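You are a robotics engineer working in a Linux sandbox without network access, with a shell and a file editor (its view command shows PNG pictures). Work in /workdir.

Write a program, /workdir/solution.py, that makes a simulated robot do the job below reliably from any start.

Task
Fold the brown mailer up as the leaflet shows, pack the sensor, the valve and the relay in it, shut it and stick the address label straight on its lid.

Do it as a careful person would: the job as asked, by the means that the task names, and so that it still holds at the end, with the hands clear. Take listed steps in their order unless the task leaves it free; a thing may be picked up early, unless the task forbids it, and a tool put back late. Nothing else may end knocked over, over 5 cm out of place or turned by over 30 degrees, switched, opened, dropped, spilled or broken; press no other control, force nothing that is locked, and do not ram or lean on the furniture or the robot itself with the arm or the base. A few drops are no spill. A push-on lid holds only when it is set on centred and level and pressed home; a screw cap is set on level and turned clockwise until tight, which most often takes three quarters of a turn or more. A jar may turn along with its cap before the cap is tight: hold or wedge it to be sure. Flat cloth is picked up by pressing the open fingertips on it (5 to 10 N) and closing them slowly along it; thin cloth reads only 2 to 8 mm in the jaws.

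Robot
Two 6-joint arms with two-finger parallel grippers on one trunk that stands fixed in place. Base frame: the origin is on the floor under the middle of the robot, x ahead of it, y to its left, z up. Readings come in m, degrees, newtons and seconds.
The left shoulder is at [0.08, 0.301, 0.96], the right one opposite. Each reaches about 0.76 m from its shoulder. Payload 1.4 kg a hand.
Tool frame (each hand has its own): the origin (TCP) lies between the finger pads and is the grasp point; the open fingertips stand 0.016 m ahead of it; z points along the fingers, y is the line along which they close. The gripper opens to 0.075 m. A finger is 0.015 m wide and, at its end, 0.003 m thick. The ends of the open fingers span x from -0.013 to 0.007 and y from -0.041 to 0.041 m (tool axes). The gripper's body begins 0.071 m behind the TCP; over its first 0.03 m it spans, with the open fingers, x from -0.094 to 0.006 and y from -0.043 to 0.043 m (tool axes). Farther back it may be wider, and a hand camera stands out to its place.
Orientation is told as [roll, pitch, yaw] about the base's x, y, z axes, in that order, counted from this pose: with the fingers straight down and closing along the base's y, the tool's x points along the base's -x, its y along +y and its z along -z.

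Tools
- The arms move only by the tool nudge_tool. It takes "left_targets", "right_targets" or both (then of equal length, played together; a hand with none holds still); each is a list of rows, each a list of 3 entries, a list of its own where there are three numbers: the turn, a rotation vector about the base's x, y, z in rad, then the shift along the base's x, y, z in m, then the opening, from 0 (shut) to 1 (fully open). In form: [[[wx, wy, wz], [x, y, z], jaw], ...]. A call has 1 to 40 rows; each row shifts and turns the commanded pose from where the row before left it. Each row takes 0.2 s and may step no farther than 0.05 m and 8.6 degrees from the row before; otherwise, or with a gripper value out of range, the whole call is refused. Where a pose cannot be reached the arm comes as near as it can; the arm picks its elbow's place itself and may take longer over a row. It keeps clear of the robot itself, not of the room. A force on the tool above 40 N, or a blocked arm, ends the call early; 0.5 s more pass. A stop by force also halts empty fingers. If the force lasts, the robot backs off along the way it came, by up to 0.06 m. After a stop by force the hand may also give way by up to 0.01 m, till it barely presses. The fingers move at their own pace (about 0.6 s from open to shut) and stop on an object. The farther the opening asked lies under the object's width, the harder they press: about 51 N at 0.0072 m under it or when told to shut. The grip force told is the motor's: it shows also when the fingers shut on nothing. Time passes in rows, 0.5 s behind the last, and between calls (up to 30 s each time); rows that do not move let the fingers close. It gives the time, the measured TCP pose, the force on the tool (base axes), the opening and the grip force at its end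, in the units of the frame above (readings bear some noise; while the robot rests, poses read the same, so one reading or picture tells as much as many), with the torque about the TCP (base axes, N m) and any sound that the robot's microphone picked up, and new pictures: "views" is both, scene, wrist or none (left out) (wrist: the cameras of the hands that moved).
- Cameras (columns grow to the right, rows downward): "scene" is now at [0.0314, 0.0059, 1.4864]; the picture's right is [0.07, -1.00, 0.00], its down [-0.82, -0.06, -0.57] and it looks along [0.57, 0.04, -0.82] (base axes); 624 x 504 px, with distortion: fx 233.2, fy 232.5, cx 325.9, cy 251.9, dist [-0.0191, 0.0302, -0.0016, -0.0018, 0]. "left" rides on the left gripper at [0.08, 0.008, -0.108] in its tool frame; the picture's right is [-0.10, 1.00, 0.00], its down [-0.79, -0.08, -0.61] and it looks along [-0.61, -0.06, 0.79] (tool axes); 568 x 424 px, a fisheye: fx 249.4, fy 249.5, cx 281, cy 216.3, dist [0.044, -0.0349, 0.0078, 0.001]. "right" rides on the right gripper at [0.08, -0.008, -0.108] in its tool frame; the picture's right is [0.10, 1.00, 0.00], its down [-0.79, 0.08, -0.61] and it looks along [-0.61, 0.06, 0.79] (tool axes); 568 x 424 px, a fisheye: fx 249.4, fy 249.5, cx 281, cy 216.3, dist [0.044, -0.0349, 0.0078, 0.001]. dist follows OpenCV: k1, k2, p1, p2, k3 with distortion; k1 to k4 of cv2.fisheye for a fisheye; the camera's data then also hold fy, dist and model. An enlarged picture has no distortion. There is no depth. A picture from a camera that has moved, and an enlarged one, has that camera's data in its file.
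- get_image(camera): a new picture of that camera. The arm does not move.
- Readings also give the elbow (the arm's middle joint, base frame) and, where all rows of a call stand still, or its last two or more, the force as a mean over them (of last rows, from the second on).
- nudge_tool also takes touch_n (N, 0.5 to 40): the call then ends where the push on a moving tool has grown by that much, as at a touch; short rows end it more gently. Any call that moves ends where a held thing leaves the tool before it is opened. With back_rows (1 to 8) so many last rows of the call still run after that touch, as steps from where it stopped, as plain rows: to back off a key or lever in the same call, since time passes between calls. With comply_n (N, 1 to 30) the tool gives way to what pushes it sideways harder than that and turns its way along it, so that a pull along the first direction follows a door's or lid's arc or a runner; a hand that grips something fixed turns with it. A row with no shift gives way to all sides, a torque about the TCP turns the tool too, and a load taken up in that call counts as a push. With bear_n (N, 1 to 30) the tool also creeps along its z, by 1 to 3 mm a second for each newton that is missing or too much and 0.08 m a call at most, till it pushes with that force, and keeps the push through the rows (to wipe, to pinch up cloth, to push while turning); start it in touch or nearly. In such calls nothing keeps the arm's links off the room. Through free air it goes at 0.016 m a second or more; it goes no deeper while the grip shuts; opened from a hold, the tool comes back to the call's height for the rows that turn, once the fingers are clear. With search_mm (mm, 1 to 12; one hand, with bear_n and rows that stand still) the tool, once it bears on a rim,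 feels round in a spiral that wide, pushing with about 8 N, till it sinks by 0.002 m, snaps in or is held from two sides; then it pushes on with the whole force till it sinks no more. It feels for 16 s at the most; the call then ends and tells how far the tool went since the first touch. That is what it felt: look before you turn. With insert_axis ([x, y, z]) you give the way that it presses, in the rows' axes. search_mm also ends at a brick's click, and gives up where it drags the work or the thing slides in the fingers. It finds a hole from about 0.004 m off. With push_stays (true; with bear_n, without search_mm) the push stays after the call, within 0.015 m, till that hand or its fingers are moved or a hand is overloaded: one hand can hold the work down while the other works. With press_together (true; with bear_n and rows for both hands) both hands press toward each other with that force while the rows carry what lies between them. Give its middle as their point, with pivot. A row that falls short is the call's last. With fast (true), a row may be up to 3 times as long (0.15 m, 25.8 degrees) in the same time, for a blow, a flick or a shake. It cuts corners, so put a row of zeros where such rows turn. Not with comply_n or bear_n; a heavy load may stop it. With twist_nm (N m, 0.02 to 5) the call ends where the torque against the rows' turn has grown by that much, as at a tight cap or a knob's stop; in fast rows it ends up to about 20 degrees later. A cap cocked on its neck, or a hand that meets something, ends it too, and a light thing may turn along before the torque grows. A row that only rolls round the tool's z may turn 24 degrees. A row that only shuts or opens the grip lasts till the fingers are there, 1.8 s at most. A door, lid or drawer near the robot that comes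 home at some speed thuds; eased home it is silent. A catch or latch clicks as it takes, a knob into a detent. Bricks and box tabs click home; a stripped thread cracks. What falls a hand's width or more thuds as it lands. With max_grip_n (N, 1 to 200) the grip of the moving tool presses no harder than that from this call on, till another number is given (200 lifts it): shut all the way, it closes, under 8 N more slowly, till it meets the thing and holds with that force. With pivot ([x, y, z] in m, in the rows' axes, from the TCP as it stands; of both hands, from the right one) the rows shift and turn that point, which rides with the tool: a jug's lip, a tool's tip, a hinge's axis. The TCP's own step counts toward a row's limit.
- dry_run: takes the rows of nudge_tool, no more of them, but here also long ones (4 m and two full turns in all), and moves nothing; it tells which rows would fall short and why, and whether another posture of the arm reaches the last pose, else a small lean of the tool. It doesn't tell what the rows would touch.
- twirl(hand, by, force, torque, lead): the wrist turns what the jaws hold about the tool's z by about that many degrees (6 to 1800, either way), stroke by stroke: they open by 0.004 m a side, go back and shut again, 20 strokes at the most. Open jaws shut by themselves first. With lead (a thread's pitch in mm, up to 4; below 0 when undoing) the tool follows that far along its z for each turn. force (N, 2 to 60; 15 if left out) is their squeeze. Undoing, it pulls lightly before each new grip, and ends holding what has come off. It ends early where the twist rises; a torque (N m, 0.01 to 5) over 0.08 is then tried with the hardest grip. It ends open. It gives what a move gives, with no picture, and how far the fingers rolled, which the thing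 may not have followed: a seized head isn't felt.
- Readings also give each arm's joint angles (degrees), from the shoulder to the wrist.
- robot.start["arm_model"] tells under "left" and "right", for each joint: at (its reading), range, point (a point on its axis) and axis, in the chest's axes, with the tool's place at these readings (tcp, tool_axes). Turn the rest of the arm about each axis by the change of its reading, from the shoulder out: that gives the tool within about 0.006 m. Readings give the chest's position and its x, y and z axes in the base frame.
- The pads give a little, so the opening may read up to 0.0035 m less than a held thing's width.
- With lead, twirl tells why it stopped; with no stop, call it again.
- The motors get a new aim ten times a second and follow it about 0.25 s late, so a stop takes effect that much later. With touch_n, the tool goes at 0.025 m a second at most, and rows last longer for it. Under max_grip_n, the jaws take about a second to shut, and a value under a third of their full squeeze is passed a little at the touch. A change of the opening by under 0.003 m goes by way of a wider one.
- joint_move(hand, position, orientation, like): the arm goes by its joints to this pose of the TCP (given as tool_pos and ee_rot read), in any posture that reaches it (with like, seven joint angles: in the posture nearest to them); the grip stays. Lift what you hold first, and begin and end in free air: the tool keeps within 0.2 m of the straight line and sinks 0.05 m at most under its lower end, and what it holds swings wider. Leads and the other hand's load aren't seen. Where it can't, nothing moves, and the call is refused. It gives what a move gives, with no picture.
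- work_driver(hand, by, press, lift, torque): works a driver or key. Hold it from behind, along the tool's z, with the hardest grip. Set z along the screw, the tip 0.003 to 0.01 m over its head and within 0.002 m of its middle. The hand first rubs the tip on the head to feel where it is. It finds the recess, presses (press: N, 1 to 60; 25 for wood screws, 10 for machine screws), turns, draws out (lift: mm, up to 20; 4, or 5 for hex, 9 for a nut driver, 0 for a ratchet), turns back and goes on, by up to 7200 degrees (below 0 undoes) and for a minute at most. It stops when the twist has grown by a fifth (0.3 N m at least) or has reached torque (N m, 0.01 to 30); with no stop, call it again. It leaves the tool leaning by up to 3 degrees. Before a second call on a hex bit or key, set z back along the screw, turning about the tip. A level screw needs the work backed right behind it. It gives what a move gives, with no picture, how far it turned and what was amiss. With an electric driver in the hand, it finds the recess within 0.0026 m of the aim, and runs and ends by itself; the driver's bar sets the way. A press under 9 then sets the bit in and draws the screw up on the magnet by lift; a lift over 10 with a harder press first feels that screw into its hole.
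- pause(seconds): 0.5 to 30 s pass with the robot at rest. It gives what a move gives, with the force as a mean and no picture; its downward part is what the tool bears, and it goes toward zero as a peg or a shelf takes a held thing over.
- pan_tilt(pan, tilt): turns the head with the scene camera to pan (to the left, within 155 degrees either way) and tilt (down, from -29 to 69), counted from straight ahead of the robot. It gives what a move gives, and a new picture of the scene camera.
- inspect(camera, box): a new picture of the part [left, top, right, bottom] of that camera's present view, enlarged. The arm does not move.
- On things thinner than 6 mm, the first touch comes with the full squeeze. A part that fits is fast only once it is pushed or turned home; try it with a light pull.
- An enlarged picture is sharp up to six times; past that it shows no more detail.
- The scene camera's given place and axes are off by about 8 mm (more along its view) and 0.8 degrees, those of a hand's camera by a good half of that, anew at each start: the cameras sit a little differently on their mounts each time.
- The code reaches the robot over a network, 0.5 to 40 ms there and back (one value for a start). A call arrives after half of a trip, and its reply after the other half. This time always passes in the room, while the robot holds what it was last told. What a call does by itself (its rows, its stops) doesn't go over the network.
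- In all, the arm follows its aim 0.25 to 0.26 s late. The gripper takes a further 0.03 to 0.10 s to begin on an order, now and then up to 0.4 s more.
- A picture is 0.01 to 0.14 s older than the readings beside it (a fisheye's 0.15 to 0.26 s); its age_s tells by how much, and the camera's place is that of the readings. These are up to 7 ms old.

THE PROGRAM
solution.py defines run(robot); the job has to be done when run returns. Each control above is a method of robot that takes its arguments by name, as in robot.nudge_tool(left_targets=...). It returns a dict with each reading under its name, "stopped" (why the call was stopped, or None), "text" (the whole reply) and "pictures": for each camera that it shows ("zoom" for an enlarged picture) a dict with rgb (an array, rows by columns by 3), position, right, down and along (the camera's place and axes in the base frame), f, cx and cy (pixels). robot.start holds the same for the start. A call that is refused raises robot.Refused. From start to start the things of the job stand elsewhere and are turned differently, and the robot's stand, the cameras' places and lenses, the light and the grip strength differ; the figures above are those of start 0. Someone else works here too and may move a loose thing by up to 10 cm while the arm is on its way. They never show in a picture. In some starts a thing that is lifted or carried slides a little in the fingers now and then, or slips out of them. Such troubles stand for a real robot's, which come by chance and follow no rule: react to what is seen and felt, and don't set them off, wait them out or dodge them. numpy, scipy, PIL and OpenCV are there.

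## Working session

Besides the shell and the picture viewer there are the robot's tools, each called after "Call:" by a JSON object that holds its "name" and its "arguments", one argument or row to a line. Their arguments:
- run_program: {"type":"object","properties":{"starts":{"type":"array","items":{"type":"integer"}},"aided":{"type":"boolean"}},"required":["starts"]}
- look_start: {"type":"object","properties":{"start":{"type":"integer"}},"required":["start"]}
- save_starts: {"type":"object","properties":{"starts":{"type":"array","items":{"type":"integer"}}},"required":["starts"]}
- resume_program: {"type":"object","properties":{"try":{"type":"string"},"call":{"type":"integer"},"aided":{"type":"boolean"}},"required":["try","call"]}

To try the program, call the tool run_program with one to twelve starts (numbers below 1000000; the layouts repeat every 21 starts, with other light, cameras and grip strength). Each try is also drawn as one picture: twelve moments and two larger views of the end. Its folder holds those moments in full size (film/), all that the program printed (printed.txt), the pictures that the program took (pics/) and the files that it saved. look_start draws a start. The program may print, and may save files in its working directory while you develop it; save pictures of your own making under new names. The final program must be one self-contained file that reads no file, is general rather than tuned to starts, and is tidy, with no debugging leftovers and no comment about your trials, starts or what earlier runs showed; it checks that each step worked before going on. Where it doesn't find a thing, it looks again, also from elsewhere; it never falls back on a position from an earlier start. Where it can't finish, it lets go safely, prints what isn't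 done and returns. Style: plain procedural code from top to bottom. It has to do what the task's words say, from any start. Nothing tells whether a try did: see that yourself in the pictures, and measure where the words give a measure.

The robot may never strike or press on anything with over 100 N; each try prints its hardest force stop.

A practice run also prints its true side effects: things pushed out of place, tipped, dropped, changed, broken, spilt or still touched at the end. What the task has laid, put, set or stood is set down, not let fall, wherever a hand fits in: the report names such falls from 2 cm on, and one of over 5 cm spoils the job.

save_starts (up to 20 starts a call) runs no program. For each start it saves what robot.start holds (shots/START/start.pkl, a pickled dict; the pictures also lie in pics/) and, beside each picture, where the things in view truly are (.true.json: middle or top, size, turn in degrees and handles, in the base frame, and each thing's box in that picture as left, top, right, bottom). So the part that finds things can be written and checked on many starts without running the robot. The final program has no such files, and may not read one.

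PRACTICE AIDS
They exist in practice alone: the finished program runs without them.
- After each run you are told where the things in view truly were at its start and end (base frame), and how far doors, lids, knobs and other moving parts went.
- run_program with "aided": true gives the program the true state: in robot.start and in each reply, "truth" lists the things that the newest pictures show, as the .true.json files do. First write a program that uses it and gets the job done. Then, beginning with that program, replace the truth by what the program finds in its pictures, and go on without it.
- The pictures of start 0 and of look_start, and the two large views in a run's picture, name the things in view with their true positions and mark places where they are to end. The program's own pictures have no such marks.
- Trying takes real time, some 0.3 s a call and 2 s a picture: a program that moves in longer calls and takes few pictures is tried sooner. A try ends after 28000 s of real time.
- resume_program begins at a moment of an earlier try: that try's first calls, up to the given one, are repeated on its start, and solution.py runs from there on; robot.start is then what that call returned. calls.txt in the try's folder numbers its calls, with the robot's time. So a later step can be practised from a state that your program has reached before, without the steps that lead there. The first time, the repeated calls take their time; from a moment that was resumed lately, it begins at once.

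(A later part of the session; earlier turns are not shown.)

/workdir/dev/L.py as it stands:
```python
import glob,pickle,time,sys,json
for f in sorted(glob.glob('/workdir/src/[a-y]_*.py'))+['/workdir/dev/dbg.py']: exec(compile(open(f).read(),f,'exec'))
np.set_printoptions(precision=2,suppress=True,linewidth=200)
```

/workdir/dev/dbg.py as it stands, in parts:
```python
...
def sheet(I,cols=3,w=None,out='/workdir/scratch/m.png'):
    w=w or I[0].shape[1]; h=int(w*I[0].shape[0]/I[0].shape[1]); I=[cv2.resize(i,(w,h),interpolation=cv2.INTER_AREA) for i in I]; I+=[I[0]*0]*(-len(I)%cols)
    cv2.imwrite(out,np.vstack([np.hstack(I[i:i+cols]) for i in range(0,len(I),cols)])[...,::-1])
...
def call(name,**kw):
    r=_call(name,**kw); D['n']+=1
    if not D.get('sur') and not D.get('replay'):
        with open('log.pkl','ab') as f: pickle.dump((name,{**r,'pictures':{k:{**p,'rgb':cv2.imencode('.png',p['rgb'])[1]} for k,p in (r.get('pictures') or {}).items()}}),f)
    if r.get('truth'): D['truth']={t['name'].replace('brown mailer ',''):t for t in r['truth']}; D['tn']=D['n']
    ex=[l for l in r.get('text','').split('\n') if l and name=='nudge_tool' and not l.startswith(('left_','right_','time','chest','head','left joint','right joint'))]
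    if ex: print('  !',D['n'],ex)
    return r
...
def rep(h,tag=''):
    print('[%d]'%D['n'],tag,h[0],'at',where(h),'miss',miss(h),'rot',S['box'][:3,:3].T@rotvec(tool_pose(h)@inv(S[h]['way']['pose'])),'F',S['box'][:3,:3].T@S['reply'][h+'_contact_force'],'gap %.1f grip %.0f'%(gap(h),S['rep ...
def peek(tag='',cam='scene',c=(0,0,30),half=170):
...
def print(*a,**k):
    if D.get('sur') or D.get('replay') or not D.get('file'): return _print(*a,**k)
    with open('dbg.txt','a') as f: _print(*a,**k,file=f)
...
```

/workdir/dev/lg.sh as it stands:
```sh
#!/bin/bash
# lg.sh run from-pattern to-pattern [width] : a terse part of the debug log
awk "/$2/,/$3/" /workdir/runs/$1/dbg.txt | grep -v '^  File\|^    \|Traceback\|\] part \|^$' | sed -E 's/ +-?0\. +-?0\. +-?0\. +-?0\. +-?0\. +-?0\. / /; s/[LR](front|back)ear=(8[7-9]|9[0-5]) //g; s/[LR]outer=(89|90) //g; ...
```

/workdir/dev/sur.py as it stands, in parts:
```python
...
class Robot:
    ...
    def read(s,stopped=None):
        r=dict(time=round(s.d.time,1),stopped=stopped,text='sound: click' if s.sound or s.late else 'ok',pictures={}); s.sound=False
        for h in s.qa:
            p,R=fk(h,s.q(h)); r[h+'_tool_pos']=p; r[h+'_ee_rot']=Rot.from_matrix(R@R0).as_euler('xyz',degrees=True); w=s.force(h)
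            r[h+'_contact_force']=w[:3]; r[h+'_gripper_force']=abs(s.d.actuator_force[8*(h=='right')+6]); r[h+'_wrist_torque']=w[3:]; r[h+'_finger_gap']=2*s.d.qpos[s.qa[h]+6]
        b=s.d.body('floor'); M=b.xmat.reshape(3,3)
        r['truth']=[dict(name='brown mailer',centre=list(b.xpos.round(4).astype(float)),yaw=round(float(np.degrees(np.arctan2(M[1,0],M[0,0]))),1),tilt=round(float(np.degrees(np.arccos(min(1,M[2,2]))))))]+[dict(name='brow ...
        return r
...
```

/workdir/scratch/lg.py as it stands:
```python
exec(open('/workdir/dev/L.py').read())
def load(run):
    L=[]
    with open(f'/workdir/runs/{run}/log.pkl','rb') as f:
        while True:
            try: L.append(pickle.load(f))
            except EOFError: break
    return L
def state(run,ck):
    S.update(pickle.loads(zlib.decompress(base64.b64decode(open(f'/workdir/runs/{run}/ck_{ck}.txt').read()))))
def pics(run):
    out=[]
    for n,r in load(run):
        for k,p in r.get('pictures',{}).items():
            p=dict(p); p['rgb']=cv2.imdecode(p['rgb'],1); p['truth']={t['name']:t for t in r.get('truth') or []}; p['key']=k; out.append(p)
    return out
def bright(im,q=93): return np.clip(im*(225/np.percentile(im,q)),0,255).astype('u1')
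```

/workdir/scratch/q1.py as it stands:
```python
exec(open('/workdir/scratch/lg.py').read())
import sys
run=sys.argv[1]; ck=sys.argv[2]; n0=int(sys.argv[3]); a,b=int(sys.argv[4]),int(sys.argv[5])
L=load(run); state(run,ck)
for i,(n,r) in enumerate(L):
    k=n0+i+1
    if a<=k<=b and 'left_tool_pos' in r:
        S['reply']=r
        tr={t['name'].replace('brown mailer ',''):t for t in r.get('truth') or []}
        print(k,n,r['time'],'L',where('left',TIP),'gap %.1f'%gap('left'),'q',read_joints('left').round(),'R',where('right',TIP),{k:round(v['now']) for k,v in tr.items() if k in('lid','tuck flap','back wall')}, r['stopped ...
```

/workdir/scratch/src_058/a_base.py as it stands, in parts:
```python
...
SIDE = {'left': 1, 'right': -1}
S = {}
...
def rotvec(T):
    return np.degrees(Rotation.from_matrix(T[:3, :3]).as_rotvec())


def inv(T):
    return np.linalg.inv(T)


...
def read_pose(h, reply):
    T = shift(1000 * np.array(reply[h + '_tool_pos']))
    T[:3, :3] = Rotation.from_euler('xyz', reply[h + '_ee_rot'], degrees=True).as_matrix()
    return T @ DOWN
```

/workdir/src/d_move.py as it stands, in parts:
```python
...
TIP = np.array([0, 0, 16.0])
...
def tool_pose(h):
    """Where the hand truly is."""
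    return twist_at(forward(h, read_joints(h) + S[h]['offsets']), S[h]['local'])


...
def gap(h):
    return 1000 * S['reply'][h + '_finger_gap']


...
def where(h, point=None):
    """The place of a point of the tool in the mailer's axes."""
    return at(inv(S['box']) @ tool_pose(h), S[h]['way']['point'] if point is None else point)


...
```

```bash
cd /workdir; cp -r src scratch/src_062; for r in 0 6; do echo == $r; dev/lg.sh 062_start$r 'CHECKPOINT place_blank' 'zzzz' 150 | cut -c1-150 | tail -22; done
```

```text
== 0
[56] catch True [-0.8 -0.9 -4. ] | Lbackear=36 box[9. 1. 2.] y0 t0
[58] caught | Lbackear=15 box[9. 1. 2.] y0 t0
[63] look [ 0.7 1.8 -0.2] {'back earL': 95} 0.96 | box[9. 1. 1.] y0 t0
CHECKPOINT first_ear call 63 t 116.4
[66] pinch 2.3 [ 0.6 -1. 0.7] | box[ 8. -1. 1.] y0 t0
 ! 67 ['stopped in row 9 (left hand): the held thing left the tool; ']
[67] tilted [-0. -7.5 -0.6] | box[ 8. -1. 2.] y0 t0
[71] look [-10.4 1.7 1.1] {'front': 10} 0.84 | Lbackear=74 box[-2. 1. 2.] y1 t0
[74] look left [ 0.1 -0.1 0.2] [ 0. 0. -0. 0. 0. -0.1] 0.29 | Lbackear=74 box[ 9. -0. 2.] y0 t0
[81] 178 [-7. -9.7 -0.9] | Lbackear=74 box[9. 3. 1.] y-1 t0
[85] look [ 0.1 2.4 -0.9] {'front': 86, 'front earL': -41, 'front earR': -39} 0.72 | Lbackear=74 box[9. 3. 1.] y-1 t0
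CHECKPOINT front_wall call 85 t 175.3
[88] look right [-0.9 1.2 0.3] [-0.3 -0.2 0.8 0. -0.3 0.2] 0.94 | Lbackear=74 box[9. 0. 1.] y0 t0
[93] in [-54.1 -1.6 16.2] | Lbackear=74 box[10. -1. 1.] y-0 t0
[98] catch False [-62.9 2.9 12.7] | Lbackear=74 box[10. -1. 1.] y-0 t0
[100] in [-58.2 -2.9 17.4] | Lbackear=74 box[10. -1. 1.] y-0 t0
[105] catch False [-62.3 3.4 13.4] | Lbackear=74 box[10. -1. 1.] y-0 t0
[107] in [-58.5 -1.9 18. ] | Lbackear=74 box[10. -1. 1.] y-0 t0
[112] catch False [-62.5 2.5 12.2] | Lbackear=74 box[10. -1. 1.] y-0 t0
[114] in [-56.1 -2.6 14.8] | Lbackear=74 box[10. -1. 1.] y-0 t0
[119] catch False [-62.4 2.7 12.6] | Lbackear=74 box[11. -1. 1.] y-0 t0
<run_path>.Failed: the edge of a flap slips off the finger
== 6
CHECKPOINT place_blank call 151 t 272.5
[154] look left [ 1. -0.3 -0.2] [ 0.1 0.2 0.1 -0.1 -0.4 0.1] 0.92 | box[-4. 6. 1.] y1 t0
[159] in [ 1.9 -2.7 1. ] | box[-5. 7. 2.] y1 t0
[164] catch True [ -4.7 -2.8 -11.7] | Lbackear=26 box[-5. 7. 2.] y1 t0
[166] caught | Lbackear=8 box[-5. 7. 2.] y1 t0
 ! 167 ['stops so far: 1, the hardest at 40 N', 'stopped in row 3 (left hand): the force on the tool passed its limit at 40 N (the readings are from a
<run_path>.Failed: a move ended short: stopped in row 3 (left hand): the force on the tool passed its limit at 40 N (the readings are from after the s
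```

```bash
cd /workdir; cat > scratch/q4.py <<'E'
exec(open('/workdir/scratch/lg.py').read())
I=[]
for f in sys.argv[3:]:
    r,n=f.split(':')
    p=glob.glob(f'runs/{r}/o{n}.jpg') or sorted(glob.glob(f'runs/{r}/film/{n}_*'))
    im=cv2.imread(p[0])[...,::-1].copy(); im=cv2.resize(bright(im),(568,450)); cv2.putText(im,f,(5,22),0,0.7,(255,0,0),2); I.append(im)
sheet(I,int(sys.argv[1]),int(sys.argv[2]))
E
cp scratch/q4.py dev/v.py; ls runs/062_start0/film runs/062_start6/film | tr '\n' ' '; python3 dev/v.py 3 430 062_start0:058 062_start0:074 062_start0:088 062_start0:10 062_start6:166 062_start6:11; python3 scratch/q1.py 062_start6 place_blank 0 159 168 | cut -c1-150
```

```text
runs/062_start0/film: 00_0s.png 01_16s.png 02_39s.png 03_51s.png 04_62s.png 05_81s.png 06_98s.png 07_121s.png 08_147s.png 09_169s.png 10_200s.png 11_226s.png  runs/062_start6/film: 00_0s.png 01_18s.png 02_35s.png 03_56s.png 04_77s.png 05_98s.png 06_122s.png 07_146s.png 08_174s.png 09_220s.png 10_263s.png 11_294s.png 159 nudge_tool 285.8 L [-103.35   87.55    4.91] gap 75.0 q [30. 63. 58. 48. 91. 31.] R [33.72 78.73  1.42] {'back wall': 0, 'lid': 0} None
160 nudge_tool 286.7 L [-101.17   87.38    5.71] gap 75.0 q [31. 63. 57. 48. 91. 31.] R [33.63 78.83  1.42] {'back wall': 0, 'lid': 0} None
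161 nudge_tool 287.5 L [-100.81   88.      6.92] gap 75.0 q [31. 63. 57. 48. 91. 31.] R [33.59 78.74  1.53] {'back wall': 0, 'lid': 0} None
162 nudge_tool 288.4 L [-100.8    87.67    9.25] gap 75.0 q [31. 63. 58. 47. 91. 31.] R [33.7  78.61  1.44] {'back wall': 0, 'lid': 0} None
163 nudge_tool 289.5 L [-99.49  87.21  17.81] gap 75.0 q [31. 60. 62. 45. 92. 32.] R [33.7  78.61  1.44] {'back wall': 0, 'lid': 0} None
164 nudge_tool 290.9 L [-95.1   87.08  30.84] gap 75.0 q [33. 57. 63. 44. 95. 33.] R [33.9  78.69  1.44] {'back wall': 0, 'lid': 0} None
165 nudge_tool 292.8 L [-116.49   88.65   16.27] gap 75.0 q [30. 60. 61. 47. 92. 30.] R [38.71 78.74  0.2 ] {'back wall': 0, 'lid': 0} None
167 nudge_tool 294.0 L [-120.24   83.8    10.29] gap 75.0 q [28. 58. 67. 42. 88. 30.] R [37.61 81.99  5.54] {'back wall': 0, 'lid': 0} stopped in row 
```

View /workdir/scratch/m.png

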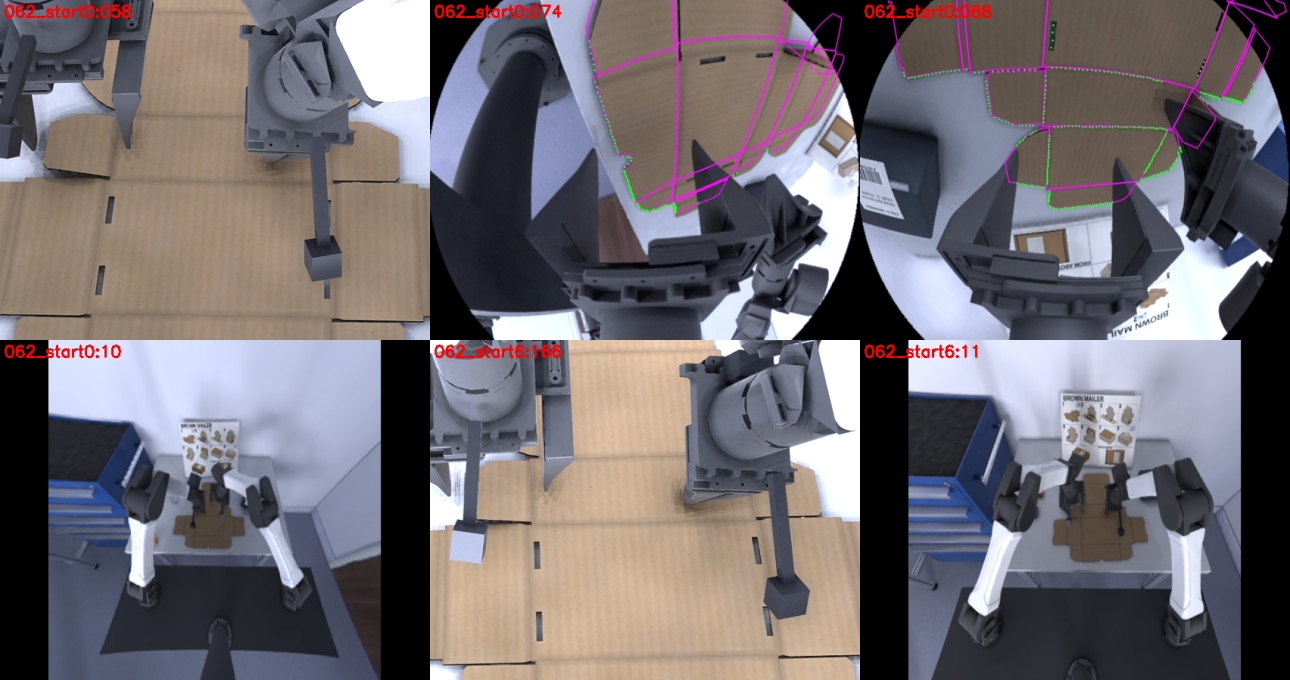

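```bash
cd /workdir; cat > dev/r.py <<'E'
"r.py run checkpoint a b [n0]: readings of calls a..b in the mailer's axes"
exec(open('/workdir/scratch/lg.py').read())
np.set_printoptions(precision=0,suppress=True)
run=sys.argv[1]; ck=sys.argv[2]; a,b=int(sys.argv[3]),int(sys.argv[4]); n0=int(sys.argv[5]) if len(sys.argv)>5 else 0
L=load(run); state(run,ck); last={}
for i,(n,r) in enumerate(L):
    k=n0+i+1
    if a<=k<=b and 'left_tool_pos' in r and n=='nudge_tool':
        S['reply']=r; o=''
        tr={t['name'].replace('brown mailer ',''):t for t in r.get('truth') or []}
        for h in SIDE:
            p=where(h,TIP)
            if h in last and np.abs(p-last[h]).max()<0.7: continue
            last[h]=p; z=(inv(S['box'])@tool_pose(h))[:3,2]
            o+=' %s%s z%s F%s g%.0f'%(h[0].upper(),p,100*z,S['box'][:3,:3].T@r[h+'_contact_force'],gap(h))
        print(k,re.sub(r'\. *',' ',o).replace('[ ','[').replace(' ]',']').replace('  ',' '),(r['stopped'] or '')[:60])
E
python3 dev/r.py 062_start0 front_wall 86 93; python3 dev/r.py 062_start6 place_blank 164 167; python3 - <<'E'
exec(open('/workdir/scratch/lg.py').read())
L=load('062_start6'); print(L[166][1]['text'][:900])
E
```

```text
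86  L[-38 72 22] z[26 35 -90] F[-0 -1 -0] g0 R[81 95 72] z[-20 18 -96] F[0 -0 0] g75 
89  L[-39 78 3] z[27 37 -89] F[-1 -1 20] g0 R[69 113 67] z[-24 23 -94] F[2 -2 1] g75 
90  R[98 89 34] z[-12 17 -98] F[-0 -0 1] g75 
91  R[99 95 38] z[-9 20 -98] F[3 -3 0] g75 
92  R[99 95 40] z[-8 20 -98] F[3 -4 -0] g75 
93  L[-35 78 3] z[28 36 -89] F[-5 -0 20] g0 R[52 90 24] z[-20 20 -96] F[4 -4 1] g75 
164  L[-95 87 31] z[ 6 29 -96] F[-4 4 2] g75 R[34 79 1] z[-29 39 -87] F[4 1 17] g0 
165  L[-116 89 16] z[ 6 21 -97] F[-2 -4 -1] g75 R[39 79 0] z[-28 39 -88] F[-0 -0 16] g0 
167  L[-120 84 10] z[13 19 -97] F[-2 -3 0] g75 R[38 82 6] z[-28 40 -87] F[2 -3 7] g0 stopped in row 3 (left hand): the force on the tool passed i
time: 294.0
left_tool_pos: [0.483, 0.0422, 0.7652]
left_ee_rot: [-8.5, -10.0, 2.1]
left_contact_force: [-3.4, 2.1, 0.1]
left_wrist_torque: [-0.06, -0.02, -0.02]
left_finger_gap: 0.075
left_gripper_force: 0.0
left_joint angles: [28.1, 58.1, 0.0, 67.2, 41.9, 87.6, 29.7]
left_elbow: [0.2768, 0.1837, 1.0982]
right_tool_pos: [0.4808, -0.1157, 0.7693]
right_ee_rot: [17.9, -29.6, 2.8]
right_contact_force: [-2.7, -1.7, 6.9]
right_wrist_torque: [0.0, 0.03, 0.01]
right_finger_gap: 0.0
right_gripper_force: 37.2
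right_joint angles: [18.9, 38.5, 0.0, 109.6, -1.0, 80.6, 14.2]
right_elbow: [0.2361, -0.239, 1.1669]
left joints allow a turn about the tool's z of: [150.0, -90.0]
right joints allow a turn about the tool's z of: [100.0, -130.0]
chest position: [-0.0002, 0.0, 0.9599]
chest axes: [[1.0, 0.0, 0.0002], [0.0, 1.0, 0.0], [-0.0002, 0.0, 1.0]]
head pan, tilt: [-0.1, 57.9]
stops so far: 1, the harde
```

```bash
cd /workdir; grep -c "held thing" runs/062_start*/dbg.txt | tr '\n' ' '; echo; grep -h "^  margin" runs/062_start*/dbg.txt | cut -c1-70 | head -30; echo == 2;  dev/lg.sh 062_start2 'CHECKPOINT first_flap' 'zzzz' 150 | tail -6; python3 dev/r.py 062_start2 first_flap 208 213; echo == 4; dev/lg.sh 062_start4 'CHECKPOINT ears' 'zzzz' 200 | tail -32
```

```text
runs/062_start0/dbg.txt:1 runs/062_start1/dbg.txt:0 runs/062_start10/dbg.txt:3 runs/062_start11/dbg.txt:2 runs/062_start12/dbg.txt:2 runs/062_start2/dbg.txt:0 runs/062_start3/dbg.txt:1 runs/062_start4/dbg.txt:0 runs/062_start5/dbg.txt:1 runs/062_start6/dbg.txt:0 runs/062_start7/dbg.txt:2 runs/062_start9/dbg.txt:1 
  margin 20 right -12 0 [ 37.  78.  14. 100.  78. -44.]
  margin 7 left -9 0 [ 31.  72.  24.  97.  79. -50.]
  margin 20 right -13 0 [ 34.  77.  14. 101.  79. -47.]
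  margin 7 left -13 0 [ 31.  76.  15. 101.  79. -50.]
  margin 20 right -13 0 [ 33.  77.  14. 101.  79. -48.]
  margin 7 left -12 0 [ 37.  78.  14. 100.  78. -44.]
  margin 393 right -12 0 [-58.  54.  63.  98.  35. -29.]
  margin 7 left -13 0 [ 34.  77.  14. 101.  79. -48.]
  margin 20 right -11 0 [ 31.  74.  20.  99.  79. -50.]
  margin 7 left -12 0 [ 37.  78.  14. 100.  78. -44.]
  margin 7 left -12 0 [ 39.  77.  14. 100.  77. -42.]
  margin 7 left -12 0 [ 38.  77.  14. 100.  78. -43.]
  margin 367 right -3 0 [   2.   34.   69.   80.  103. -118.]
  margin 370 right -3 0 [   2.   37.   85.   62.  103. -118.]
  margin 371 right -3 0 [   2.   37.   85.   62.  103. -118.]
  margin 372 right -3 0 [   2.   37.   85.   62.  103. -118.]
  margin 373 right -3 0 [   2.   37.   85.   62.  103. -118.]
  margin 374 right -4 0 [   1.   39.   89.   55.  103. -119.]
  margin 375 right -4 0 [   1.   39.   89.   55.  103. -119.]
  margin 376 right -4 0 [   1.   39.   89.   55.  103. -119.]
  margin 377 right -4 0 [   1.   39.   89.   55.  103. -119.]
  margin 378 right -4 0 [   1.   39.   89.   55.  103. -119.]
  margin 379 right -4 0 [   1.   38.   87.   58.  103. -119.]
  margin 7 left -8 0 [ 37.  73.  23.  96.  78. -44.]
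  margin 339 right -5 0 [  -8.   54.   66.   91.   23. -116.]
  margin 349 right -1 5 [  -6.   51.   70.   87.   23. -113.]
== 2
[204] raised l at [-93.1 38.1 35.8] miss [-3.1 -2.6 -5.8] rot [-1.8 -0.6 1.2] F [-1.8 3. 3.3] gap 1.8 grip 60
[205] look [-3.5 -1. 1.9] {'back': 77} 0.72 | front=85 Router=43 back=76 box[-5. -6. 1.] y2 t0
[211] raised l at [-94.3 30.4 30.9] miss [-4.3 -5. -7.8] rot [-2.4 -0.5 1.8] F [-1.2 2.9 4.5] gap 1.7 grip 60
[212] look [-3.9 -0.8 2.6] {'back': 82} 0.73 | front=85 Router=42 back=81 box[-6. -6. 1.] y3 t0
 ! 213 ['stops so far: 1, the hardest at 40 N', 'stopped in row 8 (right hand): the force on the tool passed its limit at 40 N (the readings are from 
<run_path>.Failed: a move ended short: stopped in row 8 (right hand): the force on the tool passed its limit at 40 N (the readings are from after the 
208  L[-100 60 42] z[ 0 -6 -100] F[-1 -0 -0] g36 R[31 -18 8] z[-29 44 -85] F[2 -3 15] g0 
209  L[-101 65 41] z[ 0 -4 -100] F[1 2 -0] g36 
210  L[-100 66 41] z[ 1 -4 -100] F[2 2 -0] g2 R[30 -17 7] z[-29 44 -85] F[2 -2 14] g0 
211  L[-102 21 31] z[-7 77 -64] F[-1 3 4] g2 R[29 -19 8] z[-30 43 -85] F[1 -3 15] g0 
213  L[-100 43 35] z[-3 38 -92] F[-1 1 -2] g36 R[25 -18 11] z[-31 44 -84] F[1 -1 0] g0 stopped in row 8 (right hand): the force on the tool passed 
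== 4
[185] up | Linner=9 front=90 Lwalltop=10 box[ 5. -1. 2.] y-2 t0
[189] look [ 2.4 3.4 -1.4] {'outerL': 45} 0.91 | Linner=1 Lwalltop=1 Louter=44 box[ 5. -1. 2.] y-2 t0
CHECKPOINT first_flap call 189 t 349.1
[196] raised r at [93.5 52. 41.7] miss [ 3.5 -4.5 -3.9] rot [-1.5 3.2 -2.4] F [-0. 0.5 5.2] gap 2.3 grip 54
[197] look [ 8.6 -6.7 -6.4] {'back': 56} 0.83 | front=79 Louter=42 back=56 Lwalltop=1 box[ 11. -11. 1.] y-7 t0
[201] raised r at [96.6 30.8 31.6] miss [ 6.6 -10.4 -10.3] rot [-4.2 1.2 -1.2] F [ 2.2 0.1 12.9] gap 2.4 grip 53
[202] look [ 5. 2.7 -3.5] {'back': 68} 0.61 | front=79 Louter=41 back=69 Lwalltop=1 box[5. 4. 3.] y-5 t2
[208] raised r at [90. 34.2 34.6] miss [-0. -2.3 -4.9] rot [-2.6 1.2 -0.1] F [-0.4 1.2 11.6] gap 2.1 grip 53
[209] look [-2.8 9. -2.5] {'back': 77} 0.83 | front=76 Louter=41 back=76 box[-0. 5. 3.] y-3 t2
[215] raised r at [90.4 35.5 37.7] miss [ 0.4 0.1 -1.1] rot [-1.2 0.5 -0.5] F [ 1.8 -0.4 7.8] gap 2.1 grip 53
[216] look [ 0.7 3. -0.1] {'back': 82} 0.78 | front=74 Louter=40 back=82 box[ 3. -1. 1.] y-0 t0
[222] raised r at [91.7 34.1 37.6] miss [ 1.7 -1.3 -1.2] rot [-1. 0.7 -0.4] F [ 1.1 -0.7 8.7] gap 2.0 grip 53
[223] look [ 1.3 0.9 -0.7] {'back': 82} 0.8 | front=73 Louter=40 back=83 box[ 4. -3. 1.] y-1 t0
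[227] look [0.2 0.1 0.1] {'back': 88} 0.69 | back=88 front=72 lid=-1 box[ 2. -3. 1.] y-0 t0
[229] up [ 4.4 -6.7 -6.8] | Linner=6 Lwalltop=7 box[ 2. -3. 1.] y-1 t0
[230] up | Linner=6 Lwalltop=7 box[ 2. -3. 1.] y-1 t0
[231] level [-0.7 -8.3 -8.5] | Lwalltop=48 Linner=59 Lfrontear=97 box[ 3. -4. 1.] y0 t0
[232] level | Lwalltop=48 Linner=59 Lfrontear=97 box[ 3. -4. 1.] y0 t0
[233] down [ 4.1 5.6 15.8] 33.099999999999994 | Linner=110 Lwalltop=29 box[4. 5. 1.] y-4 t0
[234] down | Linner=110 Lwalltop=29 box[4. 5. 1.] y-4 t0
[236] squeezed l at [-79.4 -23.7 92.3] miss [ 6.9 6.4 21.1] rot [ 2. -3.6 -1. ] F [-2.2 -5.5 11.8] gap 29.1 grip 43
[236] | Linner=114 Lwalltop=30 box[5. 7. 1.] y-5 t0
[239] squeezed l at [-71.5 -10.4 94.9] miss [10.2 19.7 24.3] rot [ 5.1 -6.5 -1.3] F [-6.9 -5.3 6. ] gap 31.7 grip 48
[239] | Linner=112 Lwalltop=27 Louter=91 Lbackear=102 Rfrontear=86 Llidwing=-4 box[ 4. 14. 3.] y-8 t2
[242] squeezed l at [-72.1 -10.8 93.8] miss [ 9.5 19.3 23.3] rot [ 4.9 -5.7 -1.2] F [-5.4 -5. 5.2] gap 30.4 grip 44
[242] | Linner=113 Lwalltop=30 Louter=91 Lbackear=100 Rfrontear=86 Llidwing=-4 box[ 4. 15. 3.] y-8 t2
[247] look [ 3.4 5.9 -3.6] {'back': 86} 0.37 | Rfrontear=86 Lwalltop=28 Linner=66 box[2. 7. 1.] y-6 t0
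[253] click False | Linner=66 Lwalltop=28 Louter=52 front=78 back=40 Rfrontear=86 Llidwing=-1 box[ 5. 11. 2.] y-7 t0
[255] look [ 0.8 9.7 -4.8] {'back': 87} 0.35 | Rfrontear=86 Lwalltop=28 Linner=66 box[ 5. 11. 2.] y-7 t0
CHECKPOINT first_side call 255 t 464.5
 ! 256 ['stops so far: 1, the hardest at 40 N', 'stopped in row 27 (left hand): the force on the tool passed its limit at 40 N (the readings are from after the stop); ']
<run_path>.Failed: a move ended short: stopped in row 27 (left hand): the force on the tool passed its limit at 40 N (the readings are from after the stop); 
```

```bash
cd /workdir; for r in 0 1 2 3 4 5 7 9 10 11 12; do echo "== $r $(grep -h '\] 178' runs/062_start$r/dbg.txt | cut -d'|' -f1)"  $(awk '/\] 178/,/CHECKPOINT first_side/' runs/062_start$r/dbg.txt | grep -o "^CHECKPOINT [a-z_]*\| front=[0-9]*\|'front': [0-9]*" | sed "s/CHECKPOINT/|/; s/ front=//; s/'front': /~/" | uniq | tr '\n' ' '); done; echo; for r in 1 2 3 5 7 9 10 11 12; do echo "== $r" $(awk '/CHECKPOINT first_flap/,/CHECKPOINT first_side/' runs/062_start$r/dbg.txt | grep "look" | sed -E "s/.*look \[ *([^]]*)\] \{'back': ([0-9]+)\}.*/[\1] \2/; s/ +/ /g" | tr '\n' ' '); done
```

```text
== 0 [81] 178 [-7.  -9.7 -0.9]  ~86 | front_wall
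== 1 [82] 178 [-2.  -6.2 13.6]  156 ~83 | front_wall 85 90 85 91 ~83 | ears 86 90 91 | first_flap 86 85 86 | first_side
== 2 [136] 178 [ 9.1 -0.1 14. ]  162 ~83 84 | front_wall 84 90 85 90 ~83 85 | ears 85 90 85 | first_flap 85
== 3 [140] 178 [ -4.6 -11.   12.1]  153 ~83 | front_wall 84 90 85 90 ~83 | ears 85 90 | first_flap 85 | first_side
== 4 [130] 178 [ -2.5 -15.8  12.5]  147 ~87 | front_wall 79 90 79 91 ~87 | ears 80 90 | first_flap 79 76 74 73 72 78 | first_side
== 5 [121] 178 [-1.5 -8.9 14.3]  155 ~84 | front_wall 85 91 85 90 ~84 | ears 86 91 92 | first_flap 86 | first_side
== 7 [98] 178 [ 0.7  0.9 13.2]  162 ~83 85 | front_wall 85 90 86 91 ~84 86 | ears 86 91 86 | first_flap 86 | first_side
== 9 [122] 178 [13.  -3.8 21.2]  150 ~80 | front_wall 81 91 82 90 ~80 | ears 82 92 | first_flap 82 84 | first_side
== 10 [121] 178 [ 8.6 -3.  21.1]  150 ~88 | front_wall 81 90 81 91 ~88 | ears 82 89 | first_flap 82 81 | first_side
== 11 [108] 178 [-4.6 -8.4 13. ]  155 ~83 | front_wall 85 90 85 91 ~83 | ears 86 90 | first_flap 86 85 | first_side
== 12 [112] 178 [ -2.8 -15.9  10.1]  149 ~86 | front_wall 80 90 81 90 ~86 | ears 81 90 91 | first_flap 81 | first_side

== 1 [149] look [ 2.5 0.4 -1.1] {'back': 58} 0.8 | Rbackear=89 Lfrontear=91 front=86 Louter=43 Rfrontear=92 Lbackear=89 back=57 box[-0. -7. 1.] y0 t0 [156] look [1.2 1. 0.1] {'back': 78} 0.84 | Rbackear=89 Lfrontear=91 front=86 Rfrontear=92 Louter=43 Lbackear=89 back=77 box[-1. -7. 1.] y1 t0 [163] look [ 2.1 0.4 -0.9] {'back': 82} 0.8 | Rbackear=89 Lfrontear=91 Rfrontear=92 front=85 Louter=43 Lbackear=89 back=82 box[-1. -7. 1.] y0 t0 [167] look [0.8 0.1 0. ] {'back': 87} 0.66 | Rbackear=89 Rfrontear=92 back=86 front=86 Lbackear=89 box[-3. -8. 2.] y1 t1 [183] look [ 2.7 2.2 -2. ] {'back': 85} 0.82 | Rfrontear=92 Lwalltop=88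 Lfrontear=90 Rbackear=88 box[ 0. -6. 1.] y-1 t0
== 2 [200] look [-2.2 -2.3 2. ] {'back': 58} 0.75 | Lbackear=89 Rfrontear=92 front=85 Router=43 Lfrontear=92 Rbackear=94 back=56 box[-4. -8. 1.] y2 t0 [205] look [-3.5 -1. 1.9] {'back': 77} 0.72 | Lbackear=89 Rfrontear=92 front=85 Lfrontear=92 Router=43 Rbackear=94 back=76 box[-5. -6. 1.] y2 t0 [212] look [-3.9 -0.8 2.6] {'back': 82} 0.73 | Lbackear=89 Rfrontear=92 front=85 Lfrontear=92 Router=42 Rbackear=94 back=81 box[-6. -6. 1.] y3 t0
== 3 [205] look [ 1.4 -0.5 -1.1] {'back': 55} 0.85 | Rbackear=88 Lfrontear=91 front=85 Louter=43 Rfrontear=92 Lbackear=89 back=55 box[2. 1. 1.] y-1 t0 [212] look [0.1 2. 0.8] {'back': 76} 0.87 | Rbackear=89 Lfrontear=91 front=85 Rfrontear=92 Louter=43 Lbackear=89 back=76 box[1. 3. 1.] y1 t0 [219] look [ 1.9 -0.4 -0.8] {'back': 83} 0.88 | Rbackear=89 Lfrontear=91 front=85 Rfrontear=92 Louter=43 Lbackear=89 back=83 box[3. 1. 1.] y-1 t0 [223] look [-0.2 -0.2 -0.1] {'back': 87} 0.85 | Rbackear=89 Rfrontear=92 back=87 front=85 Lbackear=89 box[1. 1. 1.] y0 t0 [239] look [ 2.5 2.3 -1.2] {'back': 84} 0.76 | Rfrontear=92 Lwalltop=88 Lfrontear=90 Louter=90 box[3. 3. 1.] y-1 t0
== 5 [187] look [ 2.2 1.1 -0.3] {'back': 57} 0.83 | Rbackear=88 Lfrontear=92 front=86 Rfrontear=92 Louter=43 Lbackear=90 back=58 box[2. 1. 1.] y0 t0 [194] look [ 2.3 -0.2 -0.6] {'back': 78} 0.82 | Rbackear=88 Lfrontear=92 front=86 Rfrontear=92 Louter=43 Lbackear=90 back=78 box[ 2. -0. 1.] y-0 t0 [201] look [0.7 1.4 0.4] {'back': 83} 0.83 | Rbackear=88 Lfrontear=92 front=86 Rfrontear=92 Lbackear=90 Louter=43 back=83 box[0. 1. 1.] y0 t0 [205] look [-0.3 -0.2 0. ] {'back': 87} 0.76 | Rbackear=88 Rfrontear=92 back=87 front=86 Lbackear=90 box[-0. -0. 1.] y-0 t0 [221] look [ 5.8 4.5 -0.8] {'back': 85} 0.81 | Rfrontear=92 Rbackear=89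 Lwalltop=88 Lfrontear=90 box[6. 4. 1.] y-0 t0
== 7 [161] look [-2.5 2.1 -0. ] {'back': 58} 0.85 | Lbackear=91 Rfrontear=92 front=86 Lfrontear=92 Router=43 Rbackear=94 back=57 box[-4. -1. 1.] y-0 t0 [168] look [-0.6 2. -0.2] {'back': 78} 0.77 | Lbackear=91 Rfrontear=92 front=86 Lfrontear=91 Router=43 Rbackear=94 back=77 box[-2. -1. 1.] y-0 t0 [175] look [-1.4 0.8 0.4] {'back': 83} 0.75 | Lbackear=90 Rfrontear=92 front=86 Lfrontear=91 Router=43 Rbackear=94 back=82 box[-3. -2. 1.] y1 t0 [179] look [0.1 0.1 0. ] {'back': 87} 0.7 | Lbackear=90 Lfrontear=91 back=86 front=86 Rbackear=94 box[-1. -3. 1.] y-0 t0 [195] look [-4.4 3.6 1. ] {'back': 85} 0.76 | Lfrontear=91 Lbackear=91 front=86 box[-5. -0. 1.] y1 t0
== 9 [188] look [ 2.6 -0.8 -1.3] {'back': 58} 0.76 | Rbackear=89 Lfrontear=92 front=82 Louter=43 Rfrontear=92 Lbackear=90 back=58 box[ -3. -10. 1.] y-0 t0 [195] look [ 1.6 0.7 -0.6] {'back': 79} 0.78 | Rbackear=89 Lfrontear=92 front=82 Rfrontear=92 Louter=43 Lbackear=90 back=78 box[-5. -8. 1.] y-0 t0 [202] look [0. 1.5 0.7] {'back': 83} 0.8 | Rbackear=91 Lfrontear=92 front=82 Rfrontear=92 Lbackear=90 Louter=43 back=82 box[-6. -8. 1.] y2 t0 [206] look [-0.1 1.1 0.6] {'back': 87} 0.75 | Rbackear=91 Rfrontear=92 back=87 front=82 Lbackear=90 box[-5. -8. 1.] y1 t0 [222] look [ 4.6 5.3 -0.2] {'back': 85} 0.8 | Rfrontear=92 Rbackear=91 front=84 Lwalltop=84 box[-1. -4. 1.] y0 t0
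== 10 [187] look [ 1.7 1. -0.2] {'back': 48} 0.95 | Rbackear=88 Lfrontear=91 front=82 Louter=43 Rfrontear=91 back=48 Lbackear=90 box[0. 3. 1.] y-0 t0 [194] look [ 1.4 0.2 -0.6] {'back': 65} 0.92 | Rbackear=88 Lfrontear=91 front=82 Rfrontear=91 Louter=43 Lbackear=90 back=65 box[-1. 2. 1.] y0 t0 [201] look [ 4.1 -3. -3. ] {'back': 73} 0.93 | Rbackear=87 Lfrontear=91 front=82 Rfrontear=91 Louter=43 Lbackear=90 back=73 box[ 2. -1. 1.] y-2 t0 [208] look [-0.2 5.4 0. ] {'back': 82} 0.88 | Rbackear=89 Lfrontear=91 Rfrontear=91 front=81 Louter=42 Lbackear=90 back=82 box[-3. 8. 1.] y1 t0 [215] look [-0.5 2. 1. ] {'back': 82} 0.94 | Rbackear=90 Lfrontear=91 front=81 Rfrontear=91 Louter=42 Lbackear=90 back=82 box[-2. 4. 1.] y2 t0 [219] look [0.6 6.2 1.6] {'back': 88} 0.8 | Rbackear=91 Rfrontear=91 back=88 front=81 Lbackear=90 box[-1. 8. 2.] y3 t0 [235] look [ 3.2 6.1 -0.5] {'back': 89} 0.81 | Rfrontear=91 Lfrontear=90 Lwalltop=84 Rbackear=92 box[1. 8. 1.] y0 t0
== 11 [171] look [0.7 0.6 0.1] {'back': 53} 0.82 | Rbackear=89 Lfrontear=92 front=86 Louter=43 Rfrontear=92 Lbackear=90 back=53 box[1. 4. 1.] y0 t0 [178] look [ 3. -0.7 -1.5] {'back': 73} 0.81 | Rbackear=88 Lfrontear=92 front=86 Rfrontear=92 Louter=43 Lbackear=90 back=73 box[3. 2. 1.] y-2 t0 [185] look [0.7 3.4 0.3] {'back': 83} 0.78 | Rbackear=89 Lfrontear=92 Rfrontear=92 front=86 Louter=43 Lbackear=90 back=82 box[2. 7. 1.] y1 t0 [192] look [-0.3 2.3 1.3] {'back': 82} 0.81 | Rbackear=90 Lfrontear=92 front=86 Rfrontear=92 Louter=43 Lbackear=90 back=81 box[-0. 6. 1.] y1 t0 [196] look [1.4 5.1 3. ] {'back': 88} 0.7 | Rbackear=92 Rfrontear=92 back=87 front=85 Lbackear=90 box[3. 9. 1.] y3 t0 [212] look [ 4.1 5. -0.5] {'back': 85} 0.8 | Rfrontear=92 Lwalltop=89 Lfrontear=90 Louter=90 box[4. 8. 1.] y-1 t0
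== 12 [177] look [ 1. 1. -0.3] {'back': 58} 0.82 | Rbackear=89 Lfrontear=91 front=81 Louter=43 Rfrontear=91 Lbackear=90 back=58 box[ 1. -1. 1.] y-1 t0 [184] look [ 1.2 -0.5 -1. ] {'back': 78} 0.84 | Rbackear=89 Lfrontear=91 front=81 Rfrontear=91 Louter=43 Lbackear=90 back=78 box[ 2. -3. 1.] y-2 t0 [191] look [1.3 1.5 0.2] {'back': 83} 0.88 | Rbackear=90 Lfrontear=91 front=81 Rfrontear=91 Louter=43 Lbackear=90 back=82 box[ 2. -0. 1.] y-1 t0 [195] look [-0.5 0.1 -0. ] {'back': 87} 0.79 | Rbackear=89 Rfrontear=91 back=87 front=81 Lbackear=90 box[ 1. -1. 1.] y-1 t0 [211] look [4.3 1.7 0. ] {'back': 84} 0.82 | Lwalltop=83 Rfrontear=91 Lfrontear=90 Louter=90 box[ 5. -0. 1.] y-0 t0
```

```bash
cd /workdir; for r in 1 3 5 7 9 10 11 12; do echo "== $r"; awk '/CHECKPOINT first_flap/,/CHECKPOINT second_side/' runs/062_start$r/dbg.txt | grep "squeezed\|\] pressed\|click\|CHECKPOINT\|held" | sed -E 's/rot \[[^]]*\]//; s/ +/ /g; s/the commanded pose.*//; s/at \[[^]]*\]//' | cut -c1-110; done
```

```text
== 1
CHECKPOINT first_flap call 141 t 289.8
[176] squeezed l  miss [ 1.6 -0.2 4.7] F [-1.5 -1.1 3.9] gap 8.6 grip 58
 ! 178 ['heard: click, click']
[178] pressed l  miss [-0.9 -1.7 0.3] F [ 0.1 -3. 24.9] gap 9.8 grip 6
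CHECKPOINT first_side call 183 t 362.6
[204] squeezed r  miss [0.5 2. 5.7] F [2. 0.5 4.3] gap 8.8 grip 53
 ! 206 ['heard: click, click']
[206] pressed r  miss [4.2 0.3 0.6] F [-1.1 -2.7 25.7] gap 9.2 grip 9
CHECKPOINT second_side call 211 t 416.7
== 3
CHECKPOINT first_flap call 199 t 402.5
 ! 231 ['stopped in row 3 (left hand): the held thing left the tool; 
[232] squeezed l  miss [ 3. -0.7 5.6] F [-1.8 -0.4 4.1] gap 8.8 grip 55
 ! 234 ['heard: click, click']
[234] pressed l  miss [ 0.9 -2.6 -0.4] F [ 0. -2.5 24.2] gap 9.8 grip 4
CHECKPOINT first_side call 239 t 475.9
[259] squeezed r  miss [ 0.6 -1. 1.6] F [2.2 0.1 4. ] gap 8.9 grip 53
 ! 261 ['heard: click, click']
[261] pressed r  miss [ 2.5 -6.3 -3.5] F [ 0.3 -2.9 27. ] gap 9.3 grip 7
CHECKPOINT second_side call 266 t 529.5
== 5
CHECKPOINT first_flap call 180 t 351.1
[214] squeezed l  miss [3.5 0.2 5.3] F [-1.6 -0.4 6.4] gap 8.6 grip 60
 ! 216 ['heard: click, click']
[216] pressed l  miss [ 1.1 -3.3 -0.6] F [-0.1 -2.9 24.8] gap 9.5 grip 5
CHECKPOINT first_side call 221 t 424.8
 ! 240 ['stopped in row 3 (right hand): the held thing left the tool; 
[241] squeezed r  miss [-0.3 -1.2 2.8] F [2.5 0.5 3.3] gap 8.6 grip 61
 ! 243 ['heard: click, click']
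[243] pressed r  miss [ 0.1 -7.2 -0.9] F [-0.6 -4.9 27.9] gap 9.6 grip 4
CHECKPOINT second_side call 248 t 477.6
== 7
CHECKPOINT first_flap call 154 t 308.1
 ! 187 ['stopped in row 3 (right hand): the held thing left the tool; 
[188] squeezed r  miss [-5.5 -1.5 5.6] F [0.9 0.5 3.6] gap 8.6 grip 59
 ! 190 ['heard: click, click']
[190] pressed r  miss [-1.7 -4.3 1.1] F [ 1. -4.2 26.6] gap 9.8 grip 6
CHECKPOINT first_side call 195 t 380.4
 ! 214 ['stopped in row 3 (left hand): the held thing left the tool; 
[215] squeezed l  miss [ 0.1 -0.8 3.5] F [-3.8 1.1 4.1] gap 8.8 grip 59
 ! 217 ['heard: click, click']
[217] pressed l  miss [-2.3 -5. -1.6] F [-0.7 -3.7 27.9] gap 9.1 grip 9
CHECKPOINT second_side call 222 t 432.1
== 9
CHECKPOINT first_flap call 182 t 354.5
[215] squeezed l  miss [4.1 3. 3.9] F [-1.1 0.3 3.4] gap 8.7 grip 50
 ! 217 ['heard: click, click']
[217] pressed l  miss [ 0.3 0.3 -0.1] F [-1.5 -2.5 25.4] gap 9.7 grip 8
CHECKPOINT first_side call 222 t 428.3
 ! 240 ['stopped in row 3 (right hand): the held thing left the tool; 
[241] squeezed r  miss [ 1.4 -0.1 4.1] F [2.7 1.3 1. ] gap 8.9 grip 49
 ! 243 ['heard: click, click']
[243] pressed r  miss [ 4.5 -4.5 0.3] F [ 0.7 -3.3 28.1] gap 9.0 grip 10
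CHECKPOINT second_side call 248 t 482.1
== 10
CHECKPOINT first_flap call 181 t 377.8
[228] squeezed l  miss [ 1.3 -0.8 4.5] F [0.5 0.3 2.6] gap 8.2 grip 58
 ! 230 ['heard: click, click']
[230] pressed l  miss [-0.8 -4.9 -0.6] F [ 2.1 -2.9 26.7] gap 9.8 grip 6
CHECKPOINT first_side call 235 t 472.5
 ! 255 ['stopped in row 3 (right hand): the held thing left the tool; 
[256] squeezed r  miss [-4.4 0.3 5.8] F [1.6 0.2 5.4] gap 8.8 grip 58
 ! 258 ['heard: click, click']
[258] pressed r  miss [-4.3 -3.8 -0.8] F [-1. -3.1 22.8] gap 9.5 grip 10
CHECKPOINT second_side call 263 t 530.5
== 11
CHECKPOINT first_flap call 165 t 322.1
 ! 204 ['stopped in row 3 (left hand): the held thing left the tool; 
[205] squeezed l  miss [3.6 2.1 7.4] F [-0.8 -0.2 5.3] gap 8.7 grip 56
 ! 207 ['heard: click, click']
[207] pressed l  miss [-0.1 -1. -0.5] F [ 0.3 -3.1 25.3] gap 9.9 grip 5
CHECKPOINT first_side call 212 t 406.4
 ! 231 ['stopped in row 3 (right hand): the held thing left the tool; 
[232] squeezed r  miss [ 0.5 -2.8 0.4] F [0.7 1.5 2.6] gap 8.7 grip 56
 ! 234 ['heard: click, click']
[234] pressed r  miss [ 0.6 -9.8 -2.1] F [-0.7 -4.7 28.2] gap 9.4 grip 9
CHECKPOINT second_side call 239 t 459.0
== 12
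CHECKPOINT first_flap call 169 t 332.7
[204] squeezed l  miss [ 5.1 -0.8 2.2] F [1.5 1.8 1.2] gap 8.3 grip 58
 ! 206 ['heard: click, click']
[206] pressed l  miss [ 4.6 -7.1 -0.7] F [ 0.4 -1.9 23.9] gap 9.9 grip 5
CHECKPOINT first_side call 211 t 405.9
 ! 231 ['stopped in row 3 (right hand): the held thing left the tool; 
[232] squeezed r  miss [1.4 3.6 6.6] F [3.3 0.2 4.3] gap 8.6 grip 58
 ! 234 ['heard: click, click']
[234] pressed r  miss [ 3.8 1.4 -0.1] F [ 1.6 -2.7 25.5] gap 9.4 grip 10
CHECKPOINT second_side call 239 t 461.4
```

```bash
cd /workdir; python3 - <<'E'
exec(open('/workdir/scratch/lg.py').read())
np.set_printoptions(precision=0,suppress=True)
for r in (1,3,5,7,9,10,11,12):
    for ck in ('first_flap','second_side','packing','lid'):
        try: state('062_start%d'%r,ck)
        except Exception: continue
        print(r,ck,[ (round(np.linalg.norm((read_pose(h,S['reply'])-S[h]['command'])[:3,3])), round(np.linalg.norm(rotvec(read_pose(h,S['reply'])@inv(S[h]['command']))))) for h in SIDE],end='; ')
    print()
E
```

```text
1 first_flap [(8, 2), (11, 2)]; 1 second_side [(8, 2), (8, 2)]; 1 packing [(9, 1), (6, 0)]; 1 lid [(9, 2), (10, 2)]; 
3 first_flap [(10, 1), (11, 2)]; 3 second_side [(8, 2), (10, 1)]; 3 packing [(9, 1), (4, 1)]; 3 lid [(13, 2), (13, 2)]; 
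5 first_flap [(11, 2), (11, 2)]; 5 second_side [(11, 2), (9, 2)]; 
7 first_flap [(10, 2), (11, 2)]; 7 second_side [(9, 2), (5, 1)]; 7 packing [(8, 2), (4, 1)]; 7 lid [(10, 3), (12, 3)]; 
9 first_flap [(12, 2), (9, 2)]; 9 second_side [(8, 1), (8, 2)]; 9 packing [(10, 2), (1, 1)]; 9 lid [(13, 1), (5, 1)]; 
10 first_flap [(6, 1), (8, 2)]; 10 second_side [(6, 1), (9, 2)]; 
11 first_flap [(8, 2), (10, 2)]; 11 second_side [(12, 2), (9, 2)]; 11 packing [(12, 2), (3, 0)]; 11 lid [(13, 2), (8, 1)]; 
12 first_flap [(7, 2), (10, 2)]; 12 second_side [(12, 2), (9, 2)]; 12 packing [(9, 1), (3, 1)]; 12 lid [(9, 2), (10, 2)]; 
```

```bash
cd /workdir; python3 - <<'E'
exec(open('/workdir/scratch/lg.py').read())
np.set_printoptions(precision=0,suppress=True)
for ck in ('place_blank','first_ear','front_wall'):
    state('062_start0',ck)
    print(ck,[ ((read_pose(h,S['reply'])-S[h]['command'])[:3,3].round(), round(np.linalg.norm(rotvec(read_pose(h,S['reply'])@inv(S[h]['command']))))) for h in SIDE])
L=load('062_start0')
for k in range(63,92):
    n,r=L[k-1]; t={x['name']:x for x in r.get('truth') or []}
    if 'left_tool_pos' in r and n=='nudge_tool' and k in (66,67,68,69,70,72,86,89): print(k,n,r['time'],np.array(r['left_tool_pos'])*1000,np.array(r['right_tool_pos'])*1000,r['right_joint angles'],np.array(t['brown mailer']['centre'])*1000 if 'brown mailer' in t else '', [l for l in r['text'].split('\n') if 'stop' in l or 'reach' in l])
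print([t for t in L[85][1]['truth'] if 'feeder' in t['name']])
E
sed -n 67,69p runs/062_start0/calls.txt | cut -c1-200; python3 dev/v.py 2 600 062_start0:11 062_start0:10
```

```text
place_blank [(array([ 6.,  0., -0.]), 1), (array([10.,  2., -0.]), 2)]
first_ear [(array([ 7., -2., -1.]), 1), (array([10., -3., -2.]), 2)]
front_wall [(array([-1., -2., -5.]), 2), (array([31., 39., 51.]), 10)]
66 nudge_tool 126.2 [475. 154. 781.] [317.  32. 756.] [45.1, 47.8, 0.0, 90.9, 35.0, 82.6, 44.7] [388.  71. 741.] []
67 nudge_tool 128.9 [411. 156. 863.] [318.  34. 757.] [45.0, 47.7, 0.0, 90.8, 35.0, 82.1, 44.7] [388.  71. 742.] ['stopped in row 9 (left hand): the held thing left the tool; the commanded pose is now the measured one']
68 nudge_tool 132.0 [474. 154. 775.] [338.  69. 829.] [45.0, 42.3, 0.0, 83.7, 39.9, 78.5, 45.6] [388.  71. 742.] []
69 nudge_tool 134.3 [480. 151. 845.] [340.  69. 903.] [44.9, 37.6, 0.0, 74.2, 53.8, 78.4, 45.4] [390.  81. 742.] []
70 nudge_tool 138.1 [272. 389. 954.] [ 286. -369. 1016.] [-19.0, 4.0, 0.0, 92.6, 86.2, 82.3, -19.5] [390.  81. 742.] []
72 nudge_tool 143.2 [272. 122. 789.] [393.  91. 823.] [34.1, 47.1, 0.0, 98.0, -5.9, 47.6, 50.9] [390.  81. 742.] []
86 nudge_tool 179.8 [458. 119. 780.] [486.  -6. 826.] [31.3, 59.9, 0.0, 49.5, 57.6, 87.1, 29.6] [393.  81. 741.] []
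89 nudge_tool 183.9 [464. 119. 761.] [503.   5. 820.] [31.2, 62.1, 0.0, 47.2, 53.9, 86.6, 29.6] [393.  81. 741.] []
[]
67 128.9 s nudge_tool
68 132.0 s nudge_tool
69 134.3 s nudge_tool
```

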